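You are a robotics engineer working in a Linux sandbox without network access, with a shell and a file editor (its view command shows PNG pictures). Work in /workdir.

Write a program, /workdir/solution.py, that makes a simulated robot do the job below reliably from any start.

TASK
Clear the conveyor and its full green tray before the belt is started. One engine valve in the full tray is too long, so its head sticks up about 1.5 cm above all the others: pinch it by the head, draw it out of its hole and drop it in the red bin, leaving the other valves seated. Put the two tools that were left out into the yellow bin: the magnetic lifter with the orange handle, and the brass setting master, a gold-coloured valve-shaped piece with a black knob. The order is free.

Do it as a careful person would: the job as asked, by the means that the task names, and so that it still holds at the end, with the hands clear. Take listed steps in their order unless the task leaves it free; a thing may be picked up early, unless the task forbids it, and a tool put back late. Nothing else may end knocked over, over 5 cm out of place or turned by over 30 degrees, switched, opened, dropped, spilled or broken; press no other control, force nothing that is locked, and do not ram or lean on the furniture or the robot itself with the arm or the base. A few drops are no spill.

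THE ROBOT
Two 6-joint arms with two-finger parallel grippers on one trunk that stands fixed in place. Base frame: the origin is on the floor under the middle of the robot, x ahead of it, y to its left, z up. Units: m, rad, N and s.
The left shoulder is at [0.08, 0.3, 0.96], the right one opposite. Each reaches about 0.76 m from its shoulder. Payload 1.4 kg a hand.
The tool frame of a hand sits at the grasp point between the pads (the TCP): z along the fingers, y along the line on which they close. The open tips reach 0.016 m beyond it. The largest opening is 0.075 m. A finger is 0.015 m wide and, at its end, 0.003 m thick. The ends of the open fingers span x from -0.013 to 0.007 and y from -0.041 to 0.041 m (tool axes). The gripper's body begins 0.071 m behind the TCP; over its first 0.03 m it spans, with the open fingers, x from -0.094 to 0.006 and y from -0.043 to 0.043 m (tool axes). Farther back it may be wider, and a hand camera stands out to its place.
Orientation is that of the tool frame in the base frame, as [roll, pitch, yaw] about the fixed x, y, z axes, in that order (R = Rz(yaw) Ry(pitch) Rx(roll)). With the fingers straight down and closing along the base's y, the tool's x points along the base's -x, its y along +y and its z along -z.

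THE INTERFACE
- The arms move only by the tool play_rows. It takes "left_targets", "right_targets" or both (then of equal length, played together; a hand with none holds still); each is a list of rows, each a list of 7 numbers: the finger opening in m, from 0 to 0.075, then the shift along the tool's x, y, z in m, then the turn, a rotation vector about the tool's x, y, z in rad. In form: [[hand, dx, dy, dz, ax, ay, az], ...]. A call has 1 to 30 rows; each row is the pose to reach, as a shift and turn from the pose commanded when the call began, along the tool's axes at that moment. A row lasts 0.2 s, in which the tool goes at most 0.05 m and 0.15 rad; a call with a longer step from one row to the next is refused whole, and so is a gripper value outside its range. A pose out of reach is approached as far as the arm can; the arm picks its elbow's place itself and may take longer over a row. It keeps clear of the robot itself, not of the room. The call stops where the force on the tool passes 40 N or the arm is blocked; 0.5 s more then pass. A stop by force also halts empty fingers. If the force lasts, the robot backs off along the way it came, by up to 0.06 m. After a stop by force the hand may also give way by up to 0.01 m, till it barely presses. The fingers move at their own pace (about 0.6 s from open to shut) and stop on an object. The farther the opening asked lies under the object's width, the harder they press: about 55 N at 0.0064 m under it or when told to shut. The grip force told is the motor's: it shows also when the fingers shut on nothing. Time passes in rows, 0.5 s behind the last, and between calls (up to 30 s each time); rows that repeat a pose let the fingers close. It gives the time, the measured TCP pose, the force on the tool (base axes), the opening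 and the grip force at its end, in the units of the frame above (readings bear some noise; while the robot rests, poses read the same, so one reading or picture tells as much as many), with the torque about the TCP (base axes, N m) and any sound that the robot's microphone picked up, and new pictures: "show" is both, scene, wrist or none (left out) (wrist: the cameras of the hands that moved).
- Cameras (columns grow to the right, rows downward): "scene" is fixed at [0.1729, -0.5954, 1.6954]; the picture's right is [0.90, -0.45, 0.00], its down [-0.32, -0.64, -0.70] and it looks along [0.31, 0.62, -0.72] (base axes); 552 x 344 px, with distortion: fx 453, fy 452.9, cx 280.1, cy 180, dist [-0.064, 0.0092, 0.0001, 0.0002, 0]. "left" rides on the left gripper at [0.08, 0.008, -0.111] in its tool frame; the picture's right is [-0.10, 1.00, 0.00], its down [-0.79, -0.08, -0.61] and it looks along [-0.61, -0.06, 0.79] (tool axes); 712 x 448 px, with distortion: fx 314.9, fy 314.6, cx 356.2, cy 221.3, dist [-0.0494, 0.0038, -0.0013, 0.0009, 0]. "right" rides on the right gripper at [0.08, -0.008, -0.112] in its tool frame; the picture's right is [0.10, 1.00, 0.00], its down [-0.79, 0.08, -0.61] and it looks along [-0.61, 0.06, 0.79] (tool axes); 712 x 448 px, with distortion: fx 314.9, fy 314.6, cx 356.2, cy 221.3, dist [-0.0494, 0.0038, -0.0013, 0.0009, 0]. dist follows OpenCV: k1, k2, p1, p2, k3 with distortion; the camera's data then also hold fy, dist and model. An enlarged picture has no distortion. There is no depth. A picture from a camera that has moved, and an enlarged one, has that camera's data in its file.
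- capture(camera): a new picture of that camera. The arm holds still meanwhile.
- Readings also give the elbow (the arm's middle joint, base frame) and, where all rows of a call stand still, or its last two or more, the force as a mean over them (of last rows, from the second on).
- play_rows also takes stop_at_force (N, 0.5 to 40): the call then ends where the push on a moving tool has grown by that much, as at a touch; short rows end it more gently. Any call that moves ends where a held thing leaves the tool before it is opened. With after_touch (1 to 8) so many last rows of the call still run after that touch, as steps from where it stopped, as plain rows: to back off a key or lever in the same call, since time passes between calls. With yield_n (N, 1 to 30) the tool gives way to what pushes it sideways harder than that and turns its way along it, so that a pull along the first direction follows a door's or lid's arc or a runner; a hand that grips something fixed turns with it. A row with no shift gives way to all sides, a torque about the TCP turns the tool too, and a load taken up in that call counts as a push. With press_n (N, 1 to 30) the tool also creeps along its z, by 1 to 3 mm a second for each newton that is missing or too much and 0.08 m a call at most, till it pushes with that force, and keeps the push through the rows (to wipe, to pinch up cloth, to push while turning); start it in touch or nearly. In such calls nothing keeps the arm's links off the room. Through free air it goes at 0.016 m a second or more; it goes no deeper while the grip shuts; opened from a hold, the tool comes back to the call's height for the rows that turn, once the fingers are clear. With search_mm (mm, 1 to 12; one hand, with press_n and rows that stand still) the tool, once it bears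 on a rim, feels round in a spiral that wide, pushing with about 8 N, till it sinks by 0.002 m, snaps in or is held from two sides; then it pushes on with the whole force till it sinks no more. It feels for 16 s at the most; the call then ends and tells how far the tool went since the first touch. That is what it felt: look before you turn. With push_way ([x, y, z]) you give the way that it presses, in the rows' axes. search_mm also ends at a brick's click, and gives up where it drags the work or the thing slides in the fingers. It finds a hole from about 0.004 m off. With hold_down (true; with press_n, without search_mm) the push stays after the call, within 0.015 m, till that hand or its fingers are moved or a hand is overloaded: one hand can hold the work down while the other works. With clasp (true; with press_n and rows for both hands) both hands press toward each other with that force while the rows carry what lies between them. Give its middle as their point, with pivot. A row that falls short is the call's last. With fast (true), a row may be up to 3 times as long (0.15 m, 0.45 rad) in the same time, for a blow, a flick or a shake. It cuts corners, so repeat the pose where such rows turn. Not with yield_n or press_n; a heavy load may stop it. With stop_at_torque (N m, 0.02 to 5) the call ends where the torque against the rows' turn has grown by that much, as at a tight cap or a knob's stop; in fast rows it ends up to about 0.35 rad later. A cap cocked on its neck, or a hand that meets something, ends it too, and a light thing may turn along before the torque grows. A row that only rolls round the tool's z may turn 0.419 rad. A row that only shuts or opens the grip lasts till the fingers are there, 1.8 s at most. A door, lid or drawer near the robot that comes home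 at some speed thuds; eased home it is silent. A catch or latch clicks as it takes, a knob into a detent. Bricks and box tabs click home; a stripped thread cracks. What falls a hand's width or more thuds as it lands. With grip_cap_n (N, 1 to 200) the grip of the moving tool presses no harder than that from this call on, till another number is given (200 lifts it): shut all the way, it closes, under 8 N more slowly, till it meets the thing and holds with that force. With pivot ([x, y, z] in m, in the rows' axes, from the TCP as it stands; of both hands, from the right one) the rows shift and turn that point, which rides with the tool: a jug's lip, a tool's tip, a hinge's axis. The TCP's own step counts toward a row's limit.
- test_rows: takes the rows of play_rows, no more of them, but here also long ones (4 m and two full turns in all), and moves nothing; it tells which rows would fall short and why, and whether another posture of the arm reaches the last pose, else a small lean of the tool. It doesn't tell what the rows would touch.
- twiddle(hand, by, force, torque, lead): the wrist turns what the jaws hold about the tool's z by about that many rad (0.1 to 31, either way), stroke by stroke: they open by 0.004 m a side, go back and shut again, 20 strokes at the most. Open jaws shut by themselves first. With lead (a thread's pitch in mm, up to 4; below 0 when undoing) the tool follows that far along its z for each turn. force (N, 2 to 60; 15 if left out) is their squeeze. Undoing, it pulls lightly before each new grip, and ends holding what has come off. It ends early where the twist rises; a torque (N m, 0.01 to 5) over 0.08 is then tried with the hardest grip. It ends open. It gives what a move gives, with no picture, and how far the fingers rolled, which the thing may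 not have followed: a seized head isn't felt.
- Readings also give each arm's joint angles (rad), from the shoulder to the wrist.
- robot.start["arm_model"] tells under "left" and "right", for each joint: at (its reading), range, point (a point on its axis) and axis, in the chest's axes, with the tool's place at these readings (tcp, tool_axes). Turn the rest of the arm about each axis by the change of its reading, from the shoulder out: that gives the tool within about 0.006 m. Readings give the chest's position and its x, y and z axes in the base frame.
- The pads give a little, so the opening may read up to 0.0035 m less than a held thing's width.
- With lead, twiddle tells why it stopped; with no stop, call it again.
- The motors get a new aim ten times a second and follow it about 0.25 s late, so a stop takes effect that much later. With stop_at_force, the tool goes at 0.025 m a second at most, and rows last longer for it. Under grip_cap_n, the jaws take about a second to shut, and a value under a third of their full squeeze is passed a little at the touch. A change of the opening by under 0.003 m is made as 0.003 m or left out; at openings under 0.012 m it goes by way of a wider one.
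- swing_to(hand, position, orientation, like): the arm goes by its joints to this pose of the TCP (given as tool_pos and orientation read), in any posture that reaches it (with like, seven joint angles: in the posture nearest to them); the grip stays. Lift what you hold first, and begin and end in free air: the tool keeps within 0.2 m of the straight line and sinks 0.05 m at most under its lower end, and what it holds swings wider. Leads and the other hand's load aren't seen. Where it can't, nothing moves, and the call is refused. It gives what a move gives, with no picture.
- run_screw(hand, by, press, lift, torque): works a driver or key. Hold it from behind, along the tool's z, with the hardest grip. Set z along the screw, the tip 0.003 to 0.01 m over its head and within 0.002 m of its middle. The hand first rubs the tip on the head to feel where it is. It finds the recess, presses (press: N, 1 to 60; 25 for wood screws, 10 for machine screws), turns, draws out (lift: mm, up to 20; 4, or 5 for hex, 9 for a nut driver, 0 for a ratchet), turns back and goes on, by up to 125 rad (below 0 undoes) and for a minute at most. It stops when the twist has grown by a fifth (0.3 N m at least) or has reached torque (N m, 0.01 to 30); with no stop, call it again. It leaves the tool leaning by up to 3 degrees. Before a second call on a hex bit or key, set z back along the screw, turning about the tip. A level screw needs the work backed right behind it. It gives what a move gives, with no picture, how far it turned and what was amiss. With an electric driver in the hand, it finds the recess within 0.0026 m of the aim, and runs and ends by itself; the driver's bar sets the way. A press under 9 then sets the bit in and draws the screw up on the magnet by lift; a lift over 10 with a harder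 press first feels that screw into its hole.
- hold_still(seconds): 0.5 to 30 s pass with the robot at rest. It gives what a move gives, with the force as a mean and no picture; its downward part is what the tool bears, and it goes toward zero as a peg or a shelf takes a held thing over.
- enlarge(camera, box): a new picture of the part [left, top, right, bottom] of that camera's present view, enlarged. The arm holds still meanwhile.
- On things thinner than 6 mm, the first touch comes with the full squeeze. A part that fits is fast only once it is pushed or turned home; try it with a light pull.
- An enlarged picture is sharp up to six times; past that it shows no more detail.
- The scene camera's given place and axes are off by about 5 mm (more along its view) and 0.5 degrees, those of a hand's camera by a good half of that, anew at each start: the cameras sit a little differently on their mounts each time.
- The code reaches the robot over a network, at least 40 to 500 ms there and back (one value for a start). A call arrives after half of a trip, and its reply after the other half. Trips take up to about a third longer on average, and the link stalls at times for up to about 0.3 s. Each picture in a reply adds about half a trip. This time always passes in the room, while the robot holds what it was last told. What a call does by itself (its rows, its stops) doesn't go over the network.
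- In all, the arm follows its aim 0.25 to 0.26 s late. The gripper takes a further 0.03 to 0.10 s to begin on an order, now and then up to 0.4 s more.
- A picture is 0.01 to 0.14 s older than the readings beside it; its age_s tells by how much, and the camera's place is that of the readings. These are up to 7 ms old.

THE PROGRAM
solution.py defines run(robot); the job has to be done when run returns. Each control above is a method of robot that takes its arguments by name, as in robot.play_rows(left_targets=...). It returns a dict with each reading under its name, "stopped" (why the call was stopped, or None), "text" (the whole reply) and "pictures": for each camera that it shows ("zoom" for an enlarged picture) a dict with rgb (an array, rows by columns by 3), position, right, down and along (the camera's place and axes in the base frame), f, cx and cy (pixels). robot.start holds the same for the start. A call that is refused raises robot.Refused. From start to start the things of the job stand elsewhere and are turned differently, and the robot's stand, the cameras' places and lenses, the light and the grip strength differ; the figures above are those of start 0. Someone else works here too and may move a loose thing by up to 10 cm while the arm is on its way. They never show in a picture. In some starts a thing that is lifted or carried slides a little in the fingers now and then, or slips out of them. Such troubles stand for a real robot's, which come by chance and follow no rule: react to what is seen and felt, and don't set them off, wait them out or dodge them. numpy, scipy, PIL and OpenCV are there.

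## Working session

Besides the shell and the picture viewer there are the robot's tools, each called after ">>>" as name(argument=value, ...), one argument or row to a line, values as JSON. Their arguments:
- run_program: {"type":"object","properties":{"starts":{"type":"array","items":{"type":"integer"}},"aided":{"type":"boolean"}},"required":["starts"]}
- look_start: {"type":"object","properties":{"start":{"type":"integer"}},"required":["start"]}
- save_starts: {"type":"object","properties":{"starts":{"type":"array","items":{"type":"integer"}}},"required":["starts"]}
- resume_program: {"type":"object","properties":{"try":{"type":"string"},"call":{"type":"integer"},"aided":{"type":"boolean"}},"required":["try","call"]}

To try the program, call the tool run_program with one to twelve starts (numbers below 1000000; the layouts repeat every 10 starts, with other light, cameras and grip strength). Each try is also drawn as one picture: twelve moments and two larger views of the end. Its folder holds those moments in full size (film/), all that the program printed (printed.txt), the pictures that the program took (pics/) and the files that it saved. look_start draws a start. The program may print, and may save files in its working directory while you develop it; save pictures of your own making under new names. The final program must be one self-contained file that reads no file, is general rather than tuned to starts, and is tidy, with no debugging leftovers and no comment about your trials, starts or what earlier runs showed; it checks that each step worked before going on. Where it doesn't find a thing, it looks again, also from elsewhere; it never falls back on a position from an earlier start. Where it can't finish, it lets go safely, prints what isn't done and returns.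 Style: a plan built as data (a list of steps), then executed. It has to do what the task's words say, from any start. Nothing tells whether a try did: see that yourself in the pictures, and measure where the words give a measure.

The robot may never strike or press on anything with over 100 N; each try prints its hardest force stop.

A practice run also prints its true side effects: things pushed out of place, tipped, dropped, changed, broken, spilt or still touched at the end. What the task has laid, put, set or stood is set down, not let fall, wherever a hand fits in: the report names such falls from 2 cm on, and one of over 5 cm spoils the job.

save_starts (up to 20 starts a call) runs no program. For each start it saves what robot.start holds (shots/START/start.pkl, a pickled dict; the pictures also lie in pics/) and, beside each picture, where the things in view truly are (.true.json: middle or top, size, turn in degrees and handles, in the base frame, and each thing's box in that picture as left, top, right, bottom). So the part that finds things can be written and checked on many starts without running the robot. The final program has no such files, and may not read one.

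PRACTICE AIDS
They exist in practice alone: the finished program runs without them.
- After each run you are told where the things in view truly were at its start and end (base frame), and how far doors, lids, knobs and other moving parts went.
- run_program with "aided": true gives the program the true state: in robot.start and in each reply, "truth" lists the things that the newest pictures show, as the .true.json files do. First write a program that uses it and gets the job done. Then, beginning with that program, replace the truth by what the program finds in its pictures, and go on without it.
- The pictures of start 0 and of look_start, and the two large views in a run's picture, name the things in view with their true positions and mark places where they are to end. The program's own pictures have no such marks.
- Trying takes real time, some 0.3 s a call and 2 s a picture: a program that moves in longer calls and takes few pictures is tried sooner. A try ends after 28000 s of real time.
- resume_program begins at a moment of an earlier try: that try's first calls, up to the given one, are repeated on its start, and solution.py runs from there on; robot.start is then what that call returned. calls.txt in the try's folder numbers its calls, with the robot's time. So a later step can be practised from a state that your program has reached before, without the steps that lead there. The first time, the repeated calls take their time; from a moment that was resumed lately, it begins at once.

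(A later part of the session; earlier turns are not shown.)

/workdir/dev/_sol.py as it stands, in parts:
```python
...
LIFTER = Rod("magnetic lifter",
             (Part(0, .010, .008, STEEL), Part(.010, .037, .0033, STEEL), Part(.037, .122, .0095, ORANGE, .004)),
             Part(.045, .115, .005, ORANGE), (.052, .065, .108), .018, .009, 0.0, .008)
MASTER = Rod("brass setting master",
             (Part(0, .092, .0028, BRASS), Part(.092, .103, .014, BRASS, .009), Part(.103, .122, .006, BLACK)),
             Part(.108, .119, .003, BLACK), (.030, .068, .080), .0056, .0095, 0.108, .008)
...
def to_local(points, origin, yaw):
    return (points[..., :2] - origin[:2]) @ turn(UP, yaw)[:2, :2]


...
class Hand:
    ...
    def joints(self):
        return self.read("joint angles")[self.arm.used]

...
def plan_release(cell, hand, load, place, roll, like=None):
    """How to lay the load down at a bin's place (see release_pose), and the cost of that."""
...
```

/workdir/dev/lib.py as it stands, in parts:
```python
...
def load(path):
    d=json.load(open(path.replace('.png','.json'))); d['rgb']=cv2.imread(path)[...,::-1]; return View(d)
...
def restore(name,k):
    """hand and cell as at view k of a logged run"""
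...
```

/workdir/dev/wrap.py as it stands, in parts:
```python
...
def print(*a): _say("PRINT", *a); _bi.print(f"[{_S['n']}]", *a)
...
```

>>> run_program(
  starts=[30,33,34,35,36,37,38,39],
  aided=true,
)

```text
start 30: the program ran to its end; ended at 409 s after 113 calls; force stops 0; side effects: none; picture: runs/018_start30/film.png
truly, at the start (base frame, m): long engine valve middle [0.582, -0.288, 0.881], turned -180.0 degrees; reject bin middle [0.488, 0.079, 0.835], turned -90.0 degrees; brass setting master middle [0.468, 0.218, 0.814], turned 180.0 degrees; rework bin middle [0.61, 0.09, 0.835], turned 88.0 degrees; magnetic lifter middle [0.59, 0.277, 0.814], turned 180.0 degrees; engine valve middle [0.372, -0.453, 0.882], turned 180.0 degrees; engine valve middle [0.372, -0.5, 0.882], turned -180.0 degrees; engine valve middle [0.372, -0.406, 0.882], turned 180.0 degrees; engine valve middle [0.395, -0.476, 0.882], turned 180.0 degrees; engine valve middle [0.395, -0.429, 0.882], turned -180.0 degrees; engine valve middle [0.395, -0.523, 0.882], turned -180.0 degrees; engine valve middle [0.372, -0.359, 0.882], turned -180.0 degrees; engine valve middle [0.395, -0.382, 0.882], turned -180.0 degrees; engine valve middle [0.419, -0.453, 0.882], turned 180.0 degrees; engine valve middle [0.419, -0.5, 0.882], turned 180.0 degrees; engine valve middle [0.419, -0.406, 0.882], turned -180.0 degrees
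truly, at the end (base frame, m): long engine valve middle [0.482, 0.087, 0.817], turned 45.0 degrees; reject bin middle [0.488, 0.077, 0.835], turned -89.0 degrees; brass setting master middle [0.595, 0.098, 0.818], turned 172.0 degrees; rework bin middle [0.607, 0.091, 0.835], turned 88.0 degrees; magnetic lifter middle [0.619, 0.097, 0.818], turned 167.0 degrees; engine valve middle [0.372, -0.5, 0.882], turned -180.0 degrees; engine valve middle [0.372, -0.453, 0.882], turned 180.0 degrees; engine valve middle [0.372, -0.547, 0.882], turned 180.0 degrees; engine valve middle [0.395, -0.476, 0.882], turned 180.0 degrees; engine valve middle [0.395, -0.523, 0.882], turned -180.0 degrees; engine valve middle [0.372, -0.406, 0.882], turned 180.0 degrees; engine valve middle [0.395, -0.429, 0.882], turned -180.0 degrees; engine valve middle [0.419, -0.5, 0.882], turned 180.0 degrees; engine valve middle [0.395, -0.57, 0.882], turned -180.0 degrees; engine valve middle [0.419, -0.453, 0.882], turned 180.0 degrees; engine valve middle [0.395, -0.382, 0.882], turned -180.0 degrees
truly, parts that move: leak tester flap turns from 0 (shut) to 100 (open) degrees: 100 at the start, 100 to 100 on the way, 100 at the end
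[113] all done

start 33: the program ran to its end; ended at 558 s after 122 calls; force stops 0; side effects: magnet lifter was dropped, not set down; magnetic lifter was let fall 7 cm into its place; picture: runs/018_start33/film.png
truly, at the start (base frame, m): long engine valve middle [0.582, -0.188, 0.881], turned -180.0 degrees; reject bin middle [0.488, 0.179, 0.835], turned -90.0 degrees; brass setting master middle [0.468, 0.318, 0.814], turned 180.0 degrees; rework bin middle [0.616, 0.138, 0.835], turned -92.0 degrees; magnetic lifter middle [0.59, 0.377, 0.814], turned 180.0 degrees; engine valve middle [0.372, -0.447, 0.882], turned 180.0 degrees; engine valve middle [0.372, -0.4, 0.882], turned -180.0 degrees; engine valve middle [0.395, -0.47, 0.882], turned -180.0 degrees; engine valve middle [0.395, -0.423, 0.882], turned -180.0 degrees; engine valve middle [0.372, -0.353, 0.882], turned 180.0 degrees; engine valve middle [0.395, -0.376, 0.882], turned 180.0 degrees; engine valve middle [0.419, -0.447, 0.882], turned -180.0 degrees; engine valve middle [0.419, -0.4, 0.882], turned 180.0 degrees; engine valve middle [0.442, -0.47, 0.882], turned 180.0 degrees; engine valve middle [0.395, -0.329, 0.882], turned -180.0 degrees; engine valve middle [0.376, -0.6, 0.882], turned -180.0 degrees
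truly, at the end (base frame, m): long engine valve middle [0.484, 0.2, 0.817], turned 41.0 degrees; reject bin middle [0.488, 0.177, 0.835], turned -89.0 degrees; brass setting master middle [0.626, 0.134, 0.818], turned 159.0 degrees; rework bin middle [0.616, 0.138, 0.835], turned -92.0 degrees; magnetic lifter middle [0.659, 0.377, 0.814], turned 180.0 degrees; engine valve middle [0.372, -0.447, 0.882], turned 180.0 degrees; engine valve middle [0.395, -0.47, 0.882], turned -180.0 degrees; engine valve middle [0.372, -0.4, 0.882], turned -180.0 degrees; engine valve middle [0.395, -0.423, 0.882], turned -180.0 degrees; engine valve middle [0.419, -0.447, 0.882], turned -180.0 degrees; engine valve middle [0.395, -0.376, 0.882], turned 180.0 degrees; engine valve middle [0.372, -0.353, 0.882], turned 180.0 degrees; engine valve middle [0.419, -0.4, 0.882], turned 180.0 degrees; engine valve middle [0.4, -0.576, 0.882], turned -180.0 degrees; engine valve middle [0.376, -0.6, 0.882], turned -180.0 degrees; engine valve middle [0.442, -0.47, 0.882], turned 180.0 degrees
truly, parts that move: air lever turns from 0 (shut) to 90 (open) degrees: 90 at the start, 90 to 90 on the way, 90 at the end
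[25] put the lifter into the yellow bin: the magnetic lifter slipped out of the fingers
[28] put the lifter into the yellow bin: the magnetic lifter lies where the fingers cannot take it
[46] put the lifter into the yellow bin: the fingers missed the magnetic lifter
[49] put the lifter into the yellow bin: the magnetic lifter lies where the fingers cannot take it
[51] put the lifter into the yellow bin: the magnetic lifter lies where the fingers cannot take it
[53] put the lifter into the yellow bin: the magnetic lifter lies where the fingers cannot take it
[122] not done: put the lifter into the yellow bin

start 34: the program ran to its end; ended at 383 s after 121 calls; force stops 0; side effects: none; picture: runs/018_start34/film.png
truly, at the start (base frame, m): long engine valve middle [0.582, -0.188, 0.881], turned -180.0 degrees; reject bin middle [0.488, 0.179, 0.835], turned -90.0 degrees; brass setting master middle [0.468, 0.318, 0.814], turned 180.0 degrees; rework bin middle [0.608, 0.18, 0.835], turned -90.0 degrees; magnetic lifter middle [0.59, 0.377, 0.814], turned 180.0 degrees; engine valve middle [0.372, -0.447, 0.882], turned 180.0 degrees; engine valve middle [0.372, -0.4, 0.882], turned -180.0 degrees; engine valve middle [0.395, -0.47, 0.882], turned -180.0 degrees; engine valve middle [0.395, -0.423, 0.882], turned -180.0 degrees; engine valve middle [0.372, -0.353, 0.882], turned 180.0 degrees; engine valve middle [0.395, -0.376, 0.882], turned 180.0 degrees; engine valve middle [0.419, -0.447, 0.882], turned -180.0 degrees; engine valve middle [0.376, -0.6, 0.882], turned -180.0 degrees; engine valve middle [0.419, -0.4, 0.882], turned 180.0 degrees; engine valve middle [0.442, -0.47, 0.882], turned 180.0 degrees; engine valve middle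 [0.395, -0.329, 0.882], turned -180.0 degrees
truly, at the end (base frame, m): long engine valve middle [0.482, 0.202, 0.817], turned 45.0 degrees; reject bin middle [0.488, 0.177, 0.835], turned -89.0 degrees; brass setting master middle [0.637, 0.18, 0.818], turned -8.0 degrees; rework bin middle [0.605, 0.18, 0.835], turned -92.0 degrees; magnetic lifter middle [0.61, 0.18, 0.818], turned 158.0 degrees; engine valve middle [0.372, -0.447, 0.882], turned 180.0 degrees; engine valve middle [0.395, -0.47, 0.882], turned -180.0 degrees; engine valve middle [0.372, -0.4, 0.882], turned -180.0 degrees; engine valve middle [0.395, -0.423, 0.882], turned -180.0 degrees; engine valve middle [0.376, -0.6, 0.882], turned -180.0 degrees; engine valve middle [0.4, -0.576, 0.882], turned -180.0 degrees; engine valve middle [0.419, -0.447, 0.882], turned -180.0 degrees; engine valve middle [0.395, -0.376, 0.882], turned 180.0 degrees; engine valve middle [0.442, -0.47, 0.882], turned 180.0 degrees; engine valve middle [0.372, -0.353, 0.882], turned 180.0 degrees; engine valve middle [0.419, -0.4, 0.882], turned 180.0 degrees
[56] put the master into the yellow bin: something is in the left hand's way
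[121] all done

start 35: the program ran to its end; ended at 444 s after 116 calls; force stops 0; side effects: none; picture: runs/018_start35/film.png
truly, at the start (base frame, m): long engine valve middle [0.582, -0.288, 0.881], turned -180.0 degrees; reject bin middle [0.488, 0.079, 0.835], turned -90.0 degrees; brass setting master middle [0.468, 0.218, 0.814], turned 180.0 degrees; rework bin middle [0.608, 0.08, 0.835], turned -90.0 degrees; magnetic lifter middle [0.59, 0.277, 0.814], turned 180.0 degrees; engine valve middle [0.372, -0.453, 0.882], turned 180.0 degrees; engine valve middle [0.372, -0.5, 0.882], turned -180.0 degrees; engine valve middle [0.372, -0.406, 0.882], turned 180.0 degrees; engine valve middle [0.395, -0.476, 0.882], turned 180.0 degrees; engine valve middle [0.395, -0.429, 0.882], turned -180.0 degrees; engine valve middle [0.372, -0.359, 0.882], turned -180.0 degrees; engine valve middle [0.395, -0.382, 0.882], turned -180.0 degrees; engine valve middle [0.419, -0.453, 0.882], turned 180.0 degrees; engine valve middle [0.419, -0.5, 0.882], turned 180.0 degrees; engine valve middle [0.419, -0.406, 0.882], turned -180.0 degrees; engine valve middle [0.395, -0.335, 0.882], turned 180.0 degrees
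truly, at the end (base frame, m): long engine valve middle [0.479, 0.094, 0.817], turned 48.0 degrees; reject bin middle [0.488, 0.078, 0.835], turned -89.0 degrees; brass setting master middle [0.592, 0.087, 0.818], turned 173.0 degrees; rework bin middle [0.605, 0.083, 0.835], turned -90.0 degrees; magnetic lifter middle [0.618, 0.088, 0.818], turned 170.0 degrees; engine valve middle [0.372, -0.5, 0.882], turned -180.0 degrees; engine valve middle [0.372, -0.453, 0.882], turned 180.0 degrees; engine valve middle [0.372, -0.547, 0.882], turned 180.0 degrees; engine valve middle [0.395, -0.476, 0.882], turned 180.0 degrees; engine valve middle [0.372, -0.406, 0.882], turned 180.0 degrees; engine valve middle [0.395, -0.523, 0.882], turned -180.0 degrees; engine valve middle [0.395, -0.429, 0.882], turned -180.0 degrees; engine valve middle [0.419, -0.5, 0.882], turned 180.0 degrees; engine valve middle [0.419, -0.453, 0.882], turned 180.0 degrees; engine valve middle [0.395, -0.57, 0.882], turned -180.0 degrees; engine valve middle [0.395, -0.382, 0.882], turned -180.0 degrees
[116] all done

start 36: the program ran to its end; ended at 578 s after 132 calls; force stops 0; side effects: none; picture: runs/018_start36/film.png
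truly, at the start (base frame, m): long engine valve middle [0.582, -0.238, 0.881], turned -180.0 degrees; reject bin middle [0.488, 0.129, 0.835], turned -90.0 degrees; brass setting master middle [0.468, 0.268, 0.814], turned 180.0 degrees; rework bin middle [0.608, 0.13, 0.835], turned -90.0 degrees; magnetic lifter middle [0.59, 0.327, 0.814], turned 180.0 degrees; engine valve middle [0.372, -0.45, 0.882], turned -180.0 degrees; engine valve middle [0.372, -0.497, 0.882], turned 180.0 degrees; engine valve middle [0.372, -0.403, 0.882], turned 180.0 degrees; engine valve middle [0.395, -0.473, 0.882], turned -180.0 degrees; engine valve middle [0.395, -0.426, 0.882], turned 180.0 degrees; engine valve middle [0.395, -0.52, 0.882], turned -180.0 degrees; engine valve middle [0.372, -0.356, 0.882], turned 180.0 degrees; engine valve middle [0.395, -0.379, 0.882], turned -180.0 degrees; engine valve middle [0.419, -0.45, 0.882], turned 180.0 degrees; engine valve middle [0.419, -0.497, 0.882], turned -180.0 degrees; engine valve middle [0.419, -0.403, 0.882], turned 180.0 degrees
truly, at the end (base frame, m): long engine valve middle [0.484, 0.153, 0.817], turned 45.0 degrees; reject bin middle [0.488, 0.127, 0.835], turned -89.0 degrees; brass setting master middle [0.589, 0.129, 0.818], turned 161.0 degrees; rework bin middle [0.607, 0.13, 0.835], turned -90.0 degrees; magnetic lifter middle [0.62, 0.128, 0.818], turned 160.0 degrees; engine valve middle [0.372, -0.497, 0.882], turned 180.0 degrees; engine valve middle [0.372, -0.45, 0.882], turned -180.0 degrees; engine valve middle [0.395, -0.473, 0.882], turned -180.0 degrees; engine valve middle [0.395, -0.52, 0.882], turned -180.0 degrees; engine valve middle [0.372, -0.403, 0.882], turned 180.0 degrees;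 engine valve middle [0.395, -0.426, 0.882], turned 180.0 degrees; engine valve middle [0.419, -0.497, 0.882], turned -180.0 degrees; engine valve middle [0.419, -0.45, 0.882], turned 180.0 degrees; engine valve middle [0.395, -0.379, 0.882], turned -180.0 degrees; engine valve middle [0.372, -0.356, 0.882], turned 180.0 degrees; engine valve middle [0.419, -0.403, 0.882], turned 180.0 degrees
[132] all done

start 37: the program ran to its end; ended at 399 s after 117 calls; force stops 0; side effects: none; picture: runs/018_start37/film.png
truly, at the start (base frame, m): long engine valve middle [0.582, -0.188, 0.881], turned -180.0 degrees; reject bin middle [0.488, 0.179, 0.835], turned -90.0 degrees; brass setting master middle [0.468, 0.318, 0.814], turned 180.0 degrees; rework bin middle [0.608, 0.18, 0.835], turned -90.0 degrees; magnetic lifter middle [0.59, 0.377, 0.814], turned 180.0 degrees; engine valve middle [0.372, -0.447, 0.882], turned 180.0 degrees; engine valve middle [0.372, -0.4, 0.882], turned -180.0 degrees; engine valve middle [0.395, -0.47, 0.882], turned -180.0 degrees; engine valve middle [0.395, -0.423, 0.882], turned -180.0 degrees; engine valve middle [0.372, -0.353, 0.882], turned 180.0 degrees; engine valve middle [0.395, -0.376, 0.882], turned 180.0 degrees; engine valve middle [0.419, -0.447, 0.882], turned -180.0 degrees; engine valve middle [0.419, -0.4, 0.882], turned 180.0 degrees; engine valve middle [0.376, -0.6, 0.882], turned -180.0 degrees; engine valve middle [0.4, -0.576, 0.882], turned -180.0 degrees; engine valve middle [0.442, -0.47, 0.882], turned 180.0 degrees
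truly, at the end (base frame, m): long engine valve middle [0.483, 0.208, 0.817], turned 43.0 degrees; reject bin middle [0.488, 0.177, 0.835], turned -89.0 degrees; brass setting master middle [0.588, 0.184, 0.818], turned 172.0 degrees; rework bin middle [0.608, 0.18, 0.835], turned -90.0 degrees; magnetic lifter middle [0.618, 0.179, 0.818], turned 168.0 degrees; engine valve middle [0.372, -0.447, 0.882], turned 180.0 degrees; engine valve middle [0.395, -0.47, 0.882], turned -180.0 degrees; engine valve middle [0.372, -0.4, 0.882], turned -180.0 degrees; engine valve middle [0.395, -0.423, 0.882], turned -180.0 degrees; engine valve middle [0.376, -0.6, 0.882], turned -180.0 degrees; engine valve middle [0.4, -0.576, 0.882], turned -180.0 degrees; engine valve middle [0.419, -0.447, 0.882], turned -180.0 degrees; engine valve middle [0.395, -0.376, 0.882], turned 180.0 degrees; engine valve middle [0.442, -0.47, 0.882], turned 180.0 degrees; engine valve middle [0.372, -0.353, 0.882], turned 180.0 degrees; engine valve middle [0.419, -0.4, 0.882], turned 180.0 degrees
[117] all done

start 38: the program ran to its end; ended at 458 s after 125 calls; force stops 0; side effects: master was dropped, not set down; brass setting master was let fall 9 cm into its place; picture: runs/018_start38/film.png
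truly, at the start (base frame, m): long engine valve middle [0.582, -0.288, 0.881], turned -180.0 degrees; reject bin middle [0.488, 0.079, 0.835], turned -90.0 degrees; brass setting master middle [0.468, 0.218, 0.814], turned 180.0 degrees; rework bin middle [0.608, 0.08, 0.835], turned -90.0 degrees; magnetic lifter middle [0.59, 0.277, 0.814], turned 180.0 degrees; engine valve middle [0.372, -0.453, 0.882], turned 180.0 degrees; engine valve middle [0.372, -0.5, 0.882], turned -180.0 degrees; engine valve middle [0.372, -0.406, 0.882], turned 180.0 degrees; engine valve middle [0.372, -0.547, 0.882], turned 180.0 degrees; engine valve middle [0.395, -0.476, 0.882], turned 180.0 degrees; engine valve middle [0.395, -0.429, 0.882], turned -180.0 degrees; engine valve middle [0.395, -0.523, 0.882], turned -180.0 degrees; engine valve middle [0.395, -0.382, 0.882], turned -180.0 degrees; engine valve middle [0.419, -0.453, 0.882], turned 180.0 degrees; engine valve middle [0.419, -0.5, 0.882], turned 180.0 degrees; engine valve middle [0.395, -0.57, 0.882], turned -180.0 degrees
truly, at the end (base frame, m): long engine valve middle [0.484, 0.097, 0.817], turned 40.0 degrees; reject bin middle [0.488, 0.077, 0.835], turned -89.0 degrees; brass setting master middle [0.582, 0.083, 0.818], turned -167.0 degrees; rework bin middle [0.608, 0.08, 0.835], turned -90.0 degrees; magnetic lifter middle [0.621, 0.084, 0.818], turned 166.0 degrees; engine valve middle [0.372, -0.5, 0.882], turned -180.0 degrees; engine valve middle [0.372, -0.453, 0.882], turned 180.0 degrees; engine valve middle [0.372, -0.547, 0.882], turned 180.0 degrees; engine valve middle [0.395, -0.476, 0.882], turned 180.0 degrees; engine valve middle [0.395, -0.523, 0.882], turned -180.0 degrees; engine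 valve middle [0.372, -0.406, 0.882], turned 180.0 degrees; engine valve middle [0.395, -0.429, 0.882], turned -180.0 degrees; engine valve middle [0.395, -0.57, 0.882], turned -180.0 degrees; engine valve middle [0.419, -0.5, 0.882], turned 180.0 degrees; engine valve middle [0.419, -0.453, 0.882], turned 180.0 degrees; engine valve middle [0.419, -0.547, 0.882], turned -180.0 degrees
[51] put the master into the yellow bin: the brass setting master slipped out of the fingers
[66] put the master into the yellow bin: the brass setting master slipped out of the fingers
[68] put the master into the yellow bin: the brass setting master lies where the fingers cannot take it
[125] all done

start 39: the program ran to its end; ended at 374 s after 99 calls; force stops 0; side effects: none; picture: runs/018_start39/film.png
truly, at the start (base frame, m): long engine valve middle [0.582, -0.238, 0.881], turned -180.0 degrees; reject bin middle [0.488, 0.129, 0.835], turned -90.0 degrees; brass setting master middle [0.468, 0.268, 0.814], turned 180.0 degrees; rework bin middle [0.608, 0.13, 0.835], turned -90.0 degrees; magnetic lifter middle [0.59, 0.327, 0.814], turned 180.0 degrees; engine valve middle [0.372, -0.45, 0.882], turned -180.0 degrees; engine valve middle [0.372, -0.497, 0.882], turned 180.0 degrees; engine valve middle [0.372, -0.403, 0.882], turned 180.0 degrees; engine valve middle [0.395, -0.473, 0.882], turned -180.0 degrees; engine valve middle [0.395, -0.426, 0.882], turned 180.0 degrees; engine valve middle [0.395, -0.52, 0.882], turned -180.0 degrees; engine valve middle [0.395, -0.379, 0.882], turned -180.0 degrees; engine valve middle [0.419, -0.45, 0.882], turned 180.0 degrees; engine valve middle [0.419, -0.497, 0.882], turned -180.0 degrees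; engine valve middle [0.419, -0.403, 0.882], turned 180.0 degrees; engine valve middle [0.442, -0.473, 0.882], turned -180.0 degrees
truly, at the end (base frame, m): long engine valve middle [0.471, 0.149, 0.817], turned -163.0 degrees; reject bin middle [0.488, 0.128, 0.835], turned -90.0 degrees; brass setting master middle [0.589, 0.133, 0.818], turned 173.0 degrees; rework bin middle [0.608, 0.13, 0.835], turned -90.0 degrees; magnetic lifter middle [0.62, 0.132, 0.818], turned 172.0 degrees; engine valve middle [0.372, -0.497, 0.882], turned 180.0 degrees; engine valve middle [0.372, -0.45, 0.882], turned -180.0 degrees; engine valve middle [0.395, -0.52, 0.882], turned -180.0 degrees; engine valve middle [0.395, -0.473, 0.882], turned -180.0 degrees; engine valve middle [0.372, -0.403, 0.882], turned 180.0 degrees; engine valve middle [0.395, -0.426, 0.882], turned 180.0 degrees; engine valve middle [0.419, -0.497, 0.882], turned -180.0 degrees; engine valve middle [0.395, -0.379, 0.882], turned -180.0 degrees; engine valve middle [0.442, -0.52, 0.882], turned 180.0 degrees; engine valve middle [0.442, -0.473, 0.882], turned -180.0 degrees; engine valve middle [0.372, -0.356, 0.882], turned 180.0 degrees
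[99] all done
```

```bash
cd /workdir; f() { awk -v a=$2 -v b=$3 '{n=substr($0,2,3)+0; if(n>=a&&n<=b) print}' runs/$1/dbg.txt | grep -v "fit_bin" | cut -c1-160; }; f 018_start33 22 47 | grep -v "plan_release\|fit_rod brass"; echo; f 018_start38 46 68 | grep -v "fit_rod magn"
```

```text
[ 22  105.2] view 10 stow>pick [0.5905 0.3987 0.825 ] 0.0479
[ 22  105.2] fit_rod magnet [0.5916 0.3934 0.814  1.5628 0.    ] 0.47
[ 23  107.7] grip 0 -> 0.0194 52.2
[ 24  109.8]   truth magnetic lifter [0.576, 0.376, 0.88] -180.0 90
[ 25  111.2]   truth magnetic lifter [0.655, 0.377, 0.814] 180.0 90
[ 25  111.2] STOPPED stopped in row 1 (left hand): the held thing left the tool; the commanded pose is now the measured one
[ 25  111.2] PRINT put the lifter into the yellow bin: the magnetic lifter slipped out of the fingers
[ 28  116.9] view 11 stow>find_rod>outlooks [0.5438 0.3543 1.008 ] 0.0
[ 28  116.9] fit_rod magnet [0.6642 0.3962 0.814  1.5796 0.    ] 0.61
[ 28  116.9] fit_rod magnet [ 0.6625  0.3969  0.8192  1.5426 -0.1215] 0.53
[ 28  116.9] plan_grasp left [ 0.0679  0.0125 -0.0014 -0.5713 -1.      0.048 ] 50.53
[ 28  116.9] plan_grasp left [ 0.0648  0.0125 -0.0006 -0.5702  1.      0.048 ] 50.45
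[ 28  116.9] PRINT put the lifter into the yellow bin: the magnetic lifter lies where the fingers cannot take it
[ 30  149.8] view 12 stow>find_rod>outlooks [0.6011 0.3761 1.0006] 0.0
[ 30  149.8] fit_rod magnet [0.6582 0.4001 0.814  1.5028 0.    ] 0.58
[ 30  149.8] fit_rod magnet [0.6606 0.3995 0.8194 1.6153 0.1171] 0.63
[ 30  149.8] plan_grasp left [ 0.0909  0.0114  0.062  -0.5079 -1.      0.048 ] 10.56
[ 30  149.8] plan_grasp left [ 0.0816  0.0121 -0.13   -0.5029  1.      0.048 ] 9.8
[ 31  179.1] grip 0.048 -> 0.0475 0.2
[ 32  181.4]   truth air lever [0.85, 0.49, 0.871] None None
[ 33  182.5] settle 1 calls err [-0.6 -0.3 -4.5] 0.7 F [-9.5 -1.5 -1.6]
[ 34  183.7] view 13 stow>pick [0.6531 0.4204 0.8979] 0.0475
[ 34  183.7] fit_rod magnet [0.6552 0.3983 0.8194 1.5916 0.1171] 0.49
[ 38  190.1] settle 4 calls err [-0.3  0.1 -3. ] 0.3 F [12.3  1.2 -1.1]
[ 39  191.2] view 14 stow>pick [0.6486 0.4199 0.8539] 0.0475
[ 39  191.2] fit_rod magnet [0.6551 0.3986 0.8194 1.6088 0.1171] 0.62
[ 43  197.1] settle 4 calls err [ 0.8 -0.1  3.9] 0.7 F [-1.1 -0.1 -0.6]
[ 44  198.3] view 15 stow>pick [0.6493 0.4201 0.8364] 0.0475
[ 44  198.3] fit_rod magnet [0.6545 0.3963 0.8194 1.604  0.1171] 0.57
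[ 45  200.9]   truth magnetic lifter [0.659, 0.377, 0.814] 180.0 90
[ 45  200.9] grip 0 -> 0.0 36.3
[ 46  202.6] grip 0.048 -> 0.0482 0.1
[ 46  202.6] PRINT put the lifter into the yellow bin: the fingers missed the magnetic lifter

[ 46  198.1] settle 1 calls err [2.3 0.3 2.2] 0.8 F [-2.   1.5  1.2]
[ 47  199.0] view 18 stow>pick [0.4632 0.2375 0.8503] 0.0294
[ 47  199.0] fit_rod brass  [0.4618 0.2264 0.8145 1.5834 0.108 ] 0.38
[ 48  201.2] settle 1 calls err [-0.1  1.  -0.2] 0.3 F [-2.6  0.7  1.3]
[ 49  202.2] view 19 stow>pick [0.4615 0.2369 0.8221] 0.0294
[ 49  202.2] fit_rod brass  [0.4606 0.2228 0.8145 1.6536 0.108 ] 0.3
[ 50  204.6] grip 0 -> 0.0043 54.8
[ 51  206.5]   truth reject bin [0.488, 0.077, 0.835] -89.0 0
[ 51  206.5]   truth brass setting master [0.466, 0.226, 0.814] 172.0 83
[ 51  206.5] STOPPED stopped in row 7 (left hand): the held thing left the tool; the commanded pose is now the measured one
[ 51  206.5] PRINT put the master into the yellow bin: the brass setting master slipped out of the fingers
[ 54  211.6] view 20 stow>find_rod>outlooks [0.448  0.2813 1.0025] 0.0
[ 54  211.6] fit_rod brass  [0.457  0.2388 0.8145 1.5025 0.108 ] 0.54
[ 54  211.6] fit_rod brass  [0.457  0.239  0.8139 1.5042 0.145 ] 0.43
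[ 54  211.6] plan_grasp left [ 0.0751  0.0064  0.061  -0.0019 -1.      0.0293] 2.43
[ 54  211.6] plan_release [-0.0832  0.0083 -1.7464  0.0017  0.0171 -0.0045] z [ 0.17 -0.07 -0.98] 4.54
[ 54  211.6] plan_grasp left [ 0.0768  0.0061 -0.0979  0.0136  1.      0.0312] 2.79
[ 54  211.6] plan_release [ 0.2213  0.0008  1.1675  0.0046  0.005  -0.0137] z [ 0.4  -0.01 -0.92] 9.21
[ 55  235.0] grip 0.0293 -> 0.029 0.1
[ 57  238.4] settle 1 calls err [0.2 0.9 0.1] 0.3 F [-3.  -0.4  1.5]
[ 58  239.4] view 21 stow>pick [0.4576 0.252  0.8925] 0.029
[ 58  239.4] fit_rod brass  [0.4587 0.2351 0.8145 1.5035 0.108 ] 0.49
[ 59  242.1] settle 1 calls err [ 0.3 -0.9  0.2] 0.5 F [0.6 1.2 3.1]
[ 60  243.1] view 22 stow>pick [0.4598 0.2469 0.8476] 0.029
[ 60  243.1] fit_rod brass  [0.4589 0.2342 0.8145 1.5049 0.108 ] 0.42
[ 61  245.3] settle 1 calls err [0.1 1.3 0.1] 0.5 F [ 0.6 -0.5  3. ]
[ 62  246.3] view 23 stow>pick [0.4598 0.2477 0.8225] 0.029
[ 62  246.3] fit_rod brass  [0.4575 0.2332 0.8145 1.5672 0.108 ] 0.33
[ 63  248.8]   truth brass setting master [0.464, 0.226, 0.814] 171.0 84
[ 63  248.8] grip 0 -> 0.0043 55.0
[ 64  250.9]   truth brass setting master [0.461, 0.227, 0.895] -172.0 107
[ 65  251.9] view 24 stow>pick [0.4556 0.2477 0.903 ] 0.004
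[ 65  251.9] load [0.015  0.     0.0051] [-0.9983  0.     -0.059 ] world [0.4545 0.233  0.8972]
[ 65  251.9] plan_release [-0.0428 -0.0042 -1.7292 -0.0034  0.0185  0.0027] z [ 0.16 -0.07 -0.99] 5.26
[ 66  259.3]   truth brass setting master [0.582, 0.083, 0.818] -167.0 83
[ 66  259.3] STOPPED stopped in row 9 (left hand): the held thing left the tool; the commanded pose is now the measured one
[ 66  259.3] PRINT put the master into the yellow bin: the brass setting master slipped out of the fingers
[ 68  262.9] view 25 stow>find_rod>outlooks [0.5432 0.1658 0.9894] 0.0
[ 68  262.9] fit_rod brass  [0.576  0.098  0.8177 1.679  0.108 ] 0.41
[ 68  262.9] fit_rod brass  [0.577  0.099  0.8277 1.8114 0.3379] 0.38
[ 68  262.9] plan_grasp left [ 0.08    0.007   0.1957 -0.0549 -1.      0.0356] 51.74
[ 68  262.9] plan_release [-0.0863 -0.0087 -1.7809  0.001   0.0086  0.0058] z [ 0.19 -0.22 -0.96] 30.67
[ 68  262.9] plan_grasp left [ 0.0781  0.0097 -0.1668 -0.2422  1.      0.0276] 54.13
[ 68  262.9] plan_release [-0.0324  0.0005  1.144   0.0041  0.0056 -0.0125] z [ 0.4  -0.17 -0.9 ] 7.96
[ 68  262.9] PRINT put the master into the yellow bin: the brass setting master lies where the fingers cannot take it
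```

```bash
cd /workdir; f() { awk -v a=$2 -v b=$3 '{n=substr($0,2,3)+0; if(n>=a&&n<=b) print}' runs/$1/dbg.txt | grep -v "fit_bin" | cut -c1-160; }; f 018_start34 47 68; grep -c view runs/018_start3*/dbg.txt; grep "view" runs/018_start36/dbg.txt | awk '{print $(NF>7?5:4),$6}' | uniq -c | cut -c1-60 | awk '{print $3,$2}' | cut -d' ' -f1-2 | head -0; grep -o "view [0-9]* [a-z_>]*" runs/018_start36/dbg.txt | awk '{print $3}' | uniq -c
```

```text
[ 47  179.1] view 18 stow>pick [0.4527 0.3283 0.8211] 0.0347
[ 47  179.1] fit_rod brass  [0.4542 0.3075 0.8145 1.5777 0.108 ] 0.71
[ 48  181.4] grip 0 -> 0.0042 58.1
[ 49  183.4]   truth reject bin [0.488, 0.177, 0.835] -89.0 0
[ 49  183.4]   truth brass setting master [0.464, 0.318, 0.892] -178.0 102
[ 50  184.2] view 19 stow>pick [0.4496 0.3271 0.9042] 0.0039
[ 50  184.2] fit_rod brass  [-0.0161  0.0058 -0.0003  0.1771 -0.0033] 0.4
[ 50  184.2] load [-0.0161  0.0003  0.0058] [0.9844 0.0033 0.1762] world [0.4498 0.3106 0.8999]
[ 50  184.2] plan_release [-0.2199 -0.0022  1.1893  0.0001  0.0225 -0.0004] z [ 0.39  0.09 -0.91] 29.45
[ 51  190.8]   truth brass setting master [0.589, 0.184, 0.906] 167.0 87
[ 52  191.8]   truth brass setting master [0.589, 0.185, 0.899] 167.0 86
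[ 52  191.8] settle 1 calls err [ 0.4 -0.2  3.3] 0.5 F [-2.1  1.1  0.1]
[ 53  192.5] view 20 stow>put [0.5728 0.1919 0.9146] 0.0037
[ 53  192.5] fit_rod brass  [-0.016   0.0065  0.      0.1824 -0.016 ] 0.35
[ 53  192.5] load [-0.0161  0.0003  0.0058] [0.9844 0.0033 0.1762] world [0.5731 0.1767 0.9069]
[ 54  198.0]   truth brass setting master [0.601, 0.182, 0.834] 168.0 87
[ 56  199.5] PRINT put the master into the yellow bin: something is in the left hand's way
[ 57  201.2]   truth brass setting master [0.589, 0.187, 0.86] 168.0 86
[ 57  201.2]   truth rework bin [0.605, 0.18, 0.835] -92.0 0
[ 57  201.2]   truth magnetic lifter [0.61, 0.18, 0.818] 158.0 90
[ 57  201.2] plan_release [ 3.0079 -0.0006  1.9146 -0.0016 -0.0265 -0.0159] z [ 0.31 -0.21 -0.93] 12.66
[ 58  209.2]   truth brass setting master [0.575, 0.183, 0.939] -94.0 116
[ 59  213.5]   truth brass setting master [0.627, 0.182, 0.912] -8.0 85
[ 60  214.3]   truth brass setting master [0.629, 0.181, 0.909] -8.0 85
[ 60  214.3] settle 1 calls err [ 0.1  0.7 -2.4] 0.3 F [-8.9  1.5 -2.5]
[ 61  215.2] view 21 stow>put [0.6099 0.1609 0.9241] 0.0037
[ 61  215.2] fit_rod brass  [-0.0167  0.0071 -0.0018  0.1793  0.0374] 0.31
[ 61  215.2] load [-0.0161  0.0003  0.0058] [0.9844 0.0033 0.1762] world [0.6142 0.1753 0.916 ]
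[ 62  220.4]   truth brass setting master [0.637, 0.18, 0.838] -8.0 84
[ 62  220.4] settle 1 calls err [1.4 1.4 2.1] 0.6 F [-6.2  0.7  1.2]
[ 63  221.2] view 22 stow>put [0.618  0.1579 0.853 ] 0.0037
[ 64  225.1]   truth brass setting master [0.637, 0.18, 0.818] -8.0 83
[ 64  225.1] grip 0.0142 -> 0.0138 0.1
[ 67  230.4] view 23 stow>find_rod>outlooks [0.5828 0.2145 1.0037] 0.0138
[ 67  230.4] fit_rod brass  [ 0.6283  0.1794  0.8207 -1.7492  0.108 ] 0.45
[ 67  230.4] fit_rod brass  [ 0.6285  0.1787  0.8164 -1.7387  0.1263] 0.47
runs/018_start30/dbg.txt:38
runs/018_start33/dbg.txt:40
runs/018_start34/dbg.txt:37
runs/018_start35/dbg.txt:39
runs/018_start36/dbg.txt:47
runs/018_start37/dbg.txt:36
runs/018_start38/dbg.txt:41
runs/018_start39/dbg.txt:35
      1 find_tray>tray_views
      3 calibrate>look_at
      1 survey
      1 survey>find_bins
      1 survey>find_bins>outlooks
     11 stow>find_rod>outlooks
      4 stow>pick
      3 stow>put
      2 stow>find_rod>outlooks
      4 stow>pick
      2 stow>put
      1 stow>find_rod>outlooks
      3 calibrate>look_at
      3 reject>find_long_valve>look_at
      3 reject>draw
      3 reject>stow>put
      1 reject>stow>find_rod>outlooks
```

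```bash
cd /workdir; f() { awk -v a=$2 -v b=$3 '{n=substr($0,2,3)+0; if(n>=a&&n<=b) print}' runs/$1/dbg.txt | grep -v "fit_bin" | cut -c1-130; }; f 018_start36 8 36 | grep -v brass; for d in runs/01[2-8]*; do grep -H -B3 "held thing left" $d/dbg.txt | grep -v "SABOT\|^--" | awk '/truth (magn|brass|long)/{t=$0} /STOPPED/{sub(/.*truth /,"",t); match($0,/row [0-9]+/); print substr($0,6,12), substr($0,RSTART,RLENGTH), t}' ; done; for d in runs/01[2-8]*; do grep -c "slipped out" $d/dbg.txt; done | tr '\n' ' '
```

```text
[  8   27.5] view 4 survey  
[  9   27.5] view 5 survey>find_bins  
[ 11   53.5] view 6 survey>find_bins>outlooks [0.5031 0.1303 0.9954] 0.0749
[ 13   59.1] view 7 stow>find_rod>outlooks [0.4648 0.1069 1.0001] 0.0749
[ 15   75.9] view 8 stow>find_rod>outlooks [0.4088 0.1378 0.9995] 0.0749
[ 17   91.3] view 9 stow>find_rod>outlooks [0.5156 0.1049 1.0035] 0.0749
[ 19  109.1] view 10 stow>find_rod>outlooks [0.4632 0.0581 0.9907] 0.0749
[ 21  126.5] view 11 stow>find_rod>outlooks [0.515  0.1409 1.0058] 0.0749
[ 23  145.0] view 12 stow>find_rod>outlooks [0.5531 0.0991 0.9951] 0.0749
[ 23  145.0] fit_rod magnet [ 0.5604  0.1346  0.8168 -1.4814  0.0761] 0.27
[ 25  164.1] view 13 stow>find_rod>outlooks [0.5215 0.1141 0.9905] 0.0749
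[ 27  182.6] view 14 stow>find_rod>outlooks [0.4283 0.0741 1.0001] 0.0749
[ 29  200.1] view 15 stow>find_rod>outlooks [0.459  0.2427 1.0024] 0.0749
[ 31  220.4] view 16 stow>find_rod>outlooks [0.5123 0.1249 1.0063] 0.0749
[ 33  239.6] view 17 stow>find_rod>outlooks [0.5983 0.2268 0.9982] 0.0749
[ 33  239.6] fit_rod magnet [0.6037 0.3256 0.814  1.5844 0.    ] 0.59
[ 33  239.6] fit_rod magnet [ 0.604   0.3253  0.8171  1.5869 -0.0766] 0.55
[ 33  239.6] plan_grasp left [ 0.0624  0.0098  0.0009 -0.0856 -1.      0.0467] 2.96
[ 33  239.6] plan_release [-0.1349 -0.0022 -1.8603 -0.0005 -0.0167 -0.0029] z [ 0.28 -0.04 -0.96] 2.62
[ 33  239.6] plan_grasp left [ 0.0637  0.0091 -0.0054 -0.0643  1.      0.0436] 2.48
[ 33  239.6] plan_release [ 2.7995 -0.0003  1.8463 -0.0006 -0.0062 -0.0035] z [ 0.26 -0.08 -0.96] 4.92
[ 34  269.4] grip 0.0436 -> 0.0441 0.0
[ 36  273.2] settle 1 calls err [-0.1 -0.5 -0.3] 0.2 F [2.  0.  0.8]
012_start1/d row 4 brass setting master [0.453, 0.207, 0.841] -153.0 120
012_start3/d row 4 magnetic lifter [0.586, 0.37, 0.814] -174.0 90
012_start3/d row 4 brass setting master [0.456, 0.315, 0.814] 174.0 83
012_start3/d row 4 brass setting master [0.445, 0.306, 0.814] 172.0 83
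012_start4/d row 4 magnetic lifter [0.573, 0.364, 0.814] 178.0 90
014_start19/ row 7 magnetic lifter [0.625, 0.249, 0.843] -15.0 123
015_start22/ row 6 magnetic lifter [0.611, 0.308, 0.814] -6.0 90
015_start23/ row 6 magnetic lifter [0.602, 0.36, 0.814] -1.0 90
015_start26/ row 6 magnetic lifter [0.634, 0.312, 0.814] -97.0 90
017_start30/ row 6 magnetic lifter [0.57, 0.27, 0.814] -90.0 90
018_start33/ row 1 magnetic lifter [0.655, 0.377, 0.814] 180.0 90
018_start38/ row 7 brass setting master [0.466, 0.226, 0.814] 172.0 83
018_start38/ row 9 brass setting master [0.582, 0.083, 0.818] -167.0 83
1 3 1 0 0 0 0 0 0 0 0 0 0 0 0 0 1 0 0 0 1 1 0 0 1 0 3 3 3 3 3 3 3 3 4 3 0 1 0 0 0 0 2 0 
```

```bash
cd /workdir/dev; cat > t38.py <<'E'
# release planning: present search against a heavier one, on the logged second-tool situations
from lib import *
import _sol
orig=_sol.search
def heavy(cost,seeds,spread,rounds=8,batch=300):
    seeds=np.array(seeds); S=np.vstack([seeds+[0,0,0,0,a,h] for a in (-0.012,0.012) for h in (0,0.012)])
    out=[orig(cost,S[np.abs(S[:,0]-c)<1],spread,14,200) for c in (0,np.pi) if (np.abs(S[:,0]-c)<1).any()]
    return min(out,key=lambda o:o[1])
for f in sorted(glob.glob('/workdir/runs/01[58]*/log.pkl')):
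    name=f.split('/')[-2]; L=pickle.load(open(f,'rb')); V=L['views']
    ks=[k for k,d in enumerate(V) if d['where']=='stow>pick' and d.get('load') and d['load'][0]==MASTER.name]
    if not ks: continue
    h,cell,v,d=restore(name,ks[0]); b=cell.bins['yellow']
    _sol.search=orig; t=time.time(); r1,c1=plan_release(cell,h,h.load,b,h.joints[5]); t=time.time()-t
    _sol.search=heavy; r2,c2=plan_release(cell,h,h.load,b,h.joints[5])
    l=cell.lying.get(LIFTER); print(name,'lifter',None if l is None else np.r_[to_local(l[:3],b,b[2]),(l[3]-b[2]+np.pi/2)%np.pi-np.pi/2],round(t,1),r1,round(c1,1),'|',r2,round(c2,1),flush=True)
E
time python3 t38.py
```

```text
015_start19 lifter [-0.001 -0.023  0.148] 3.7 [ 0.245  0.     1.348 -0.005  0.004 -0.002] 3.9 | [ 0.231  0.     1.363 -0.001  0.005 -0.001] 3.6
015_start21 lifter [ 0.009 -0.016 -0.199] 3.8 [-0.045 -0.024  1.328  0.003  0.013 -0.003] 4.8 | [-0.083 -0.     1.343  0.001  0.014  0.003] 3.9
015_start22 lifter [ 0.003 -0.026 -0.143] 3.7 [-0.109  0.001  1.223  0.003  0.004 -0.003] 3.7 | [-0.097  0.     1.22   0.003  0.004  0.003] 3.6
015_start23 lifter [-0.003 -0.026 -0.047] 3.9 [-0.083  0.001  1.333 -0.001  0.009 -0.001] 2.6 | [-0.104 -0.001  1.338  0.001  0.01   0.001] 2.6
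015_start24 lifter [-0.006 -0.018  0.252] 3.6 [ 0.359  0.063  1.429 -0.007  0.008 -0.006] 5.3 | [ 0.273  0.022  1.483 -0.004  0.012  0.004] 4.6
015_start25 lifter [ 0.003 -0.007 -0.161] 3.6 [-0.053  0.152 -1.756  0.003  0.018 -0.003] 7.9 | [-0.092  0.002 -1.714  0.002  0.021  0.007] 5.1
015_start26 lifter [-0.002 -0.016  0.092] 3.8 [ 0.095  0.031 -1.685 -0.002  0.013 -0.002] 4.1 | [-0.001 -0.    -1.676 -0.001  0.018  0.001] 3.4
015_start27 lifter [-0.012 -0.019 -0.28 ] 3.2 [-0.192 -0.     1.447 -0.001  0.012  0.   ] 2.0 | [-0.176  0.001  1.45  -0.001  0.012 -0.   ] 2.0
018_start30 lifter [ 0.008 -0.012 -0.179] 3.2 [-0.081  0.161 -1.798  0.     0.014 -0.002] 8.9 | [-0.112  0.005 -1.766  0.     0.017 -0.008] 5.4
018_start33 lifter [ 0.248 -0.03   0.115] 3.1 [-0.28   0.002  1.232 -0.001 -0.007 -0.002] 2.0 | [-0.311  0.001  1.255 -0.001 -0.006  0.002] 1.9
018_start34 lifter [-0.003 -0.003 -0.422] 3.1 [-0.241  0.014  1.448  0.008  0.023 -0.006] 8.1 | [-0.299  0.003  1.426  0.008  0.019  0.002] 6.2
018_start35 lifter [ 0.002 -0.013 -0.186] 2.6 [-0.065  0.003  1.335  0.003  0.014 -0.003] 4.0 | [-0.099  0.     1.333 -0.001  0.015  0.004] 4.4
018_start36 lifter [-0.004 -0.014 -0.359] 3.0 [-0.274  0.001  1.393  0.005  0.012  0.002] 3.7 | [-0.23  -0.001  1.393  0.004  0.013  0.002] 3.6
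018_start37 lifter [-0.008 -0.014 -0.219] 3.5 [-0.126  0.003  1.469 -0.     0.016  0.002] 2.5 | [-0.108  0.001  1.47  -0.001  0.016  0.002] 2.5
018_start38 lifter [ 0.009 -0.012 -0.247] 3.3 [-0.115  0.041 -1.761  0.001  0.017  0.007] 5.5 | [-0.081  0.012 -1.748 -0.002  0.018  0.005] 4.7
018_start39 lifter [ 0.002 -0.013 -0.137] 3.3 [-0.07   0.005  1.369  0.003  0.014  0.   ] 3.4 | [-0.054  0.002  1.364  0.002  0.014  0.002] 3.6
real	4m22.523s
user	4m18.623s
sys	0m1.881s
```

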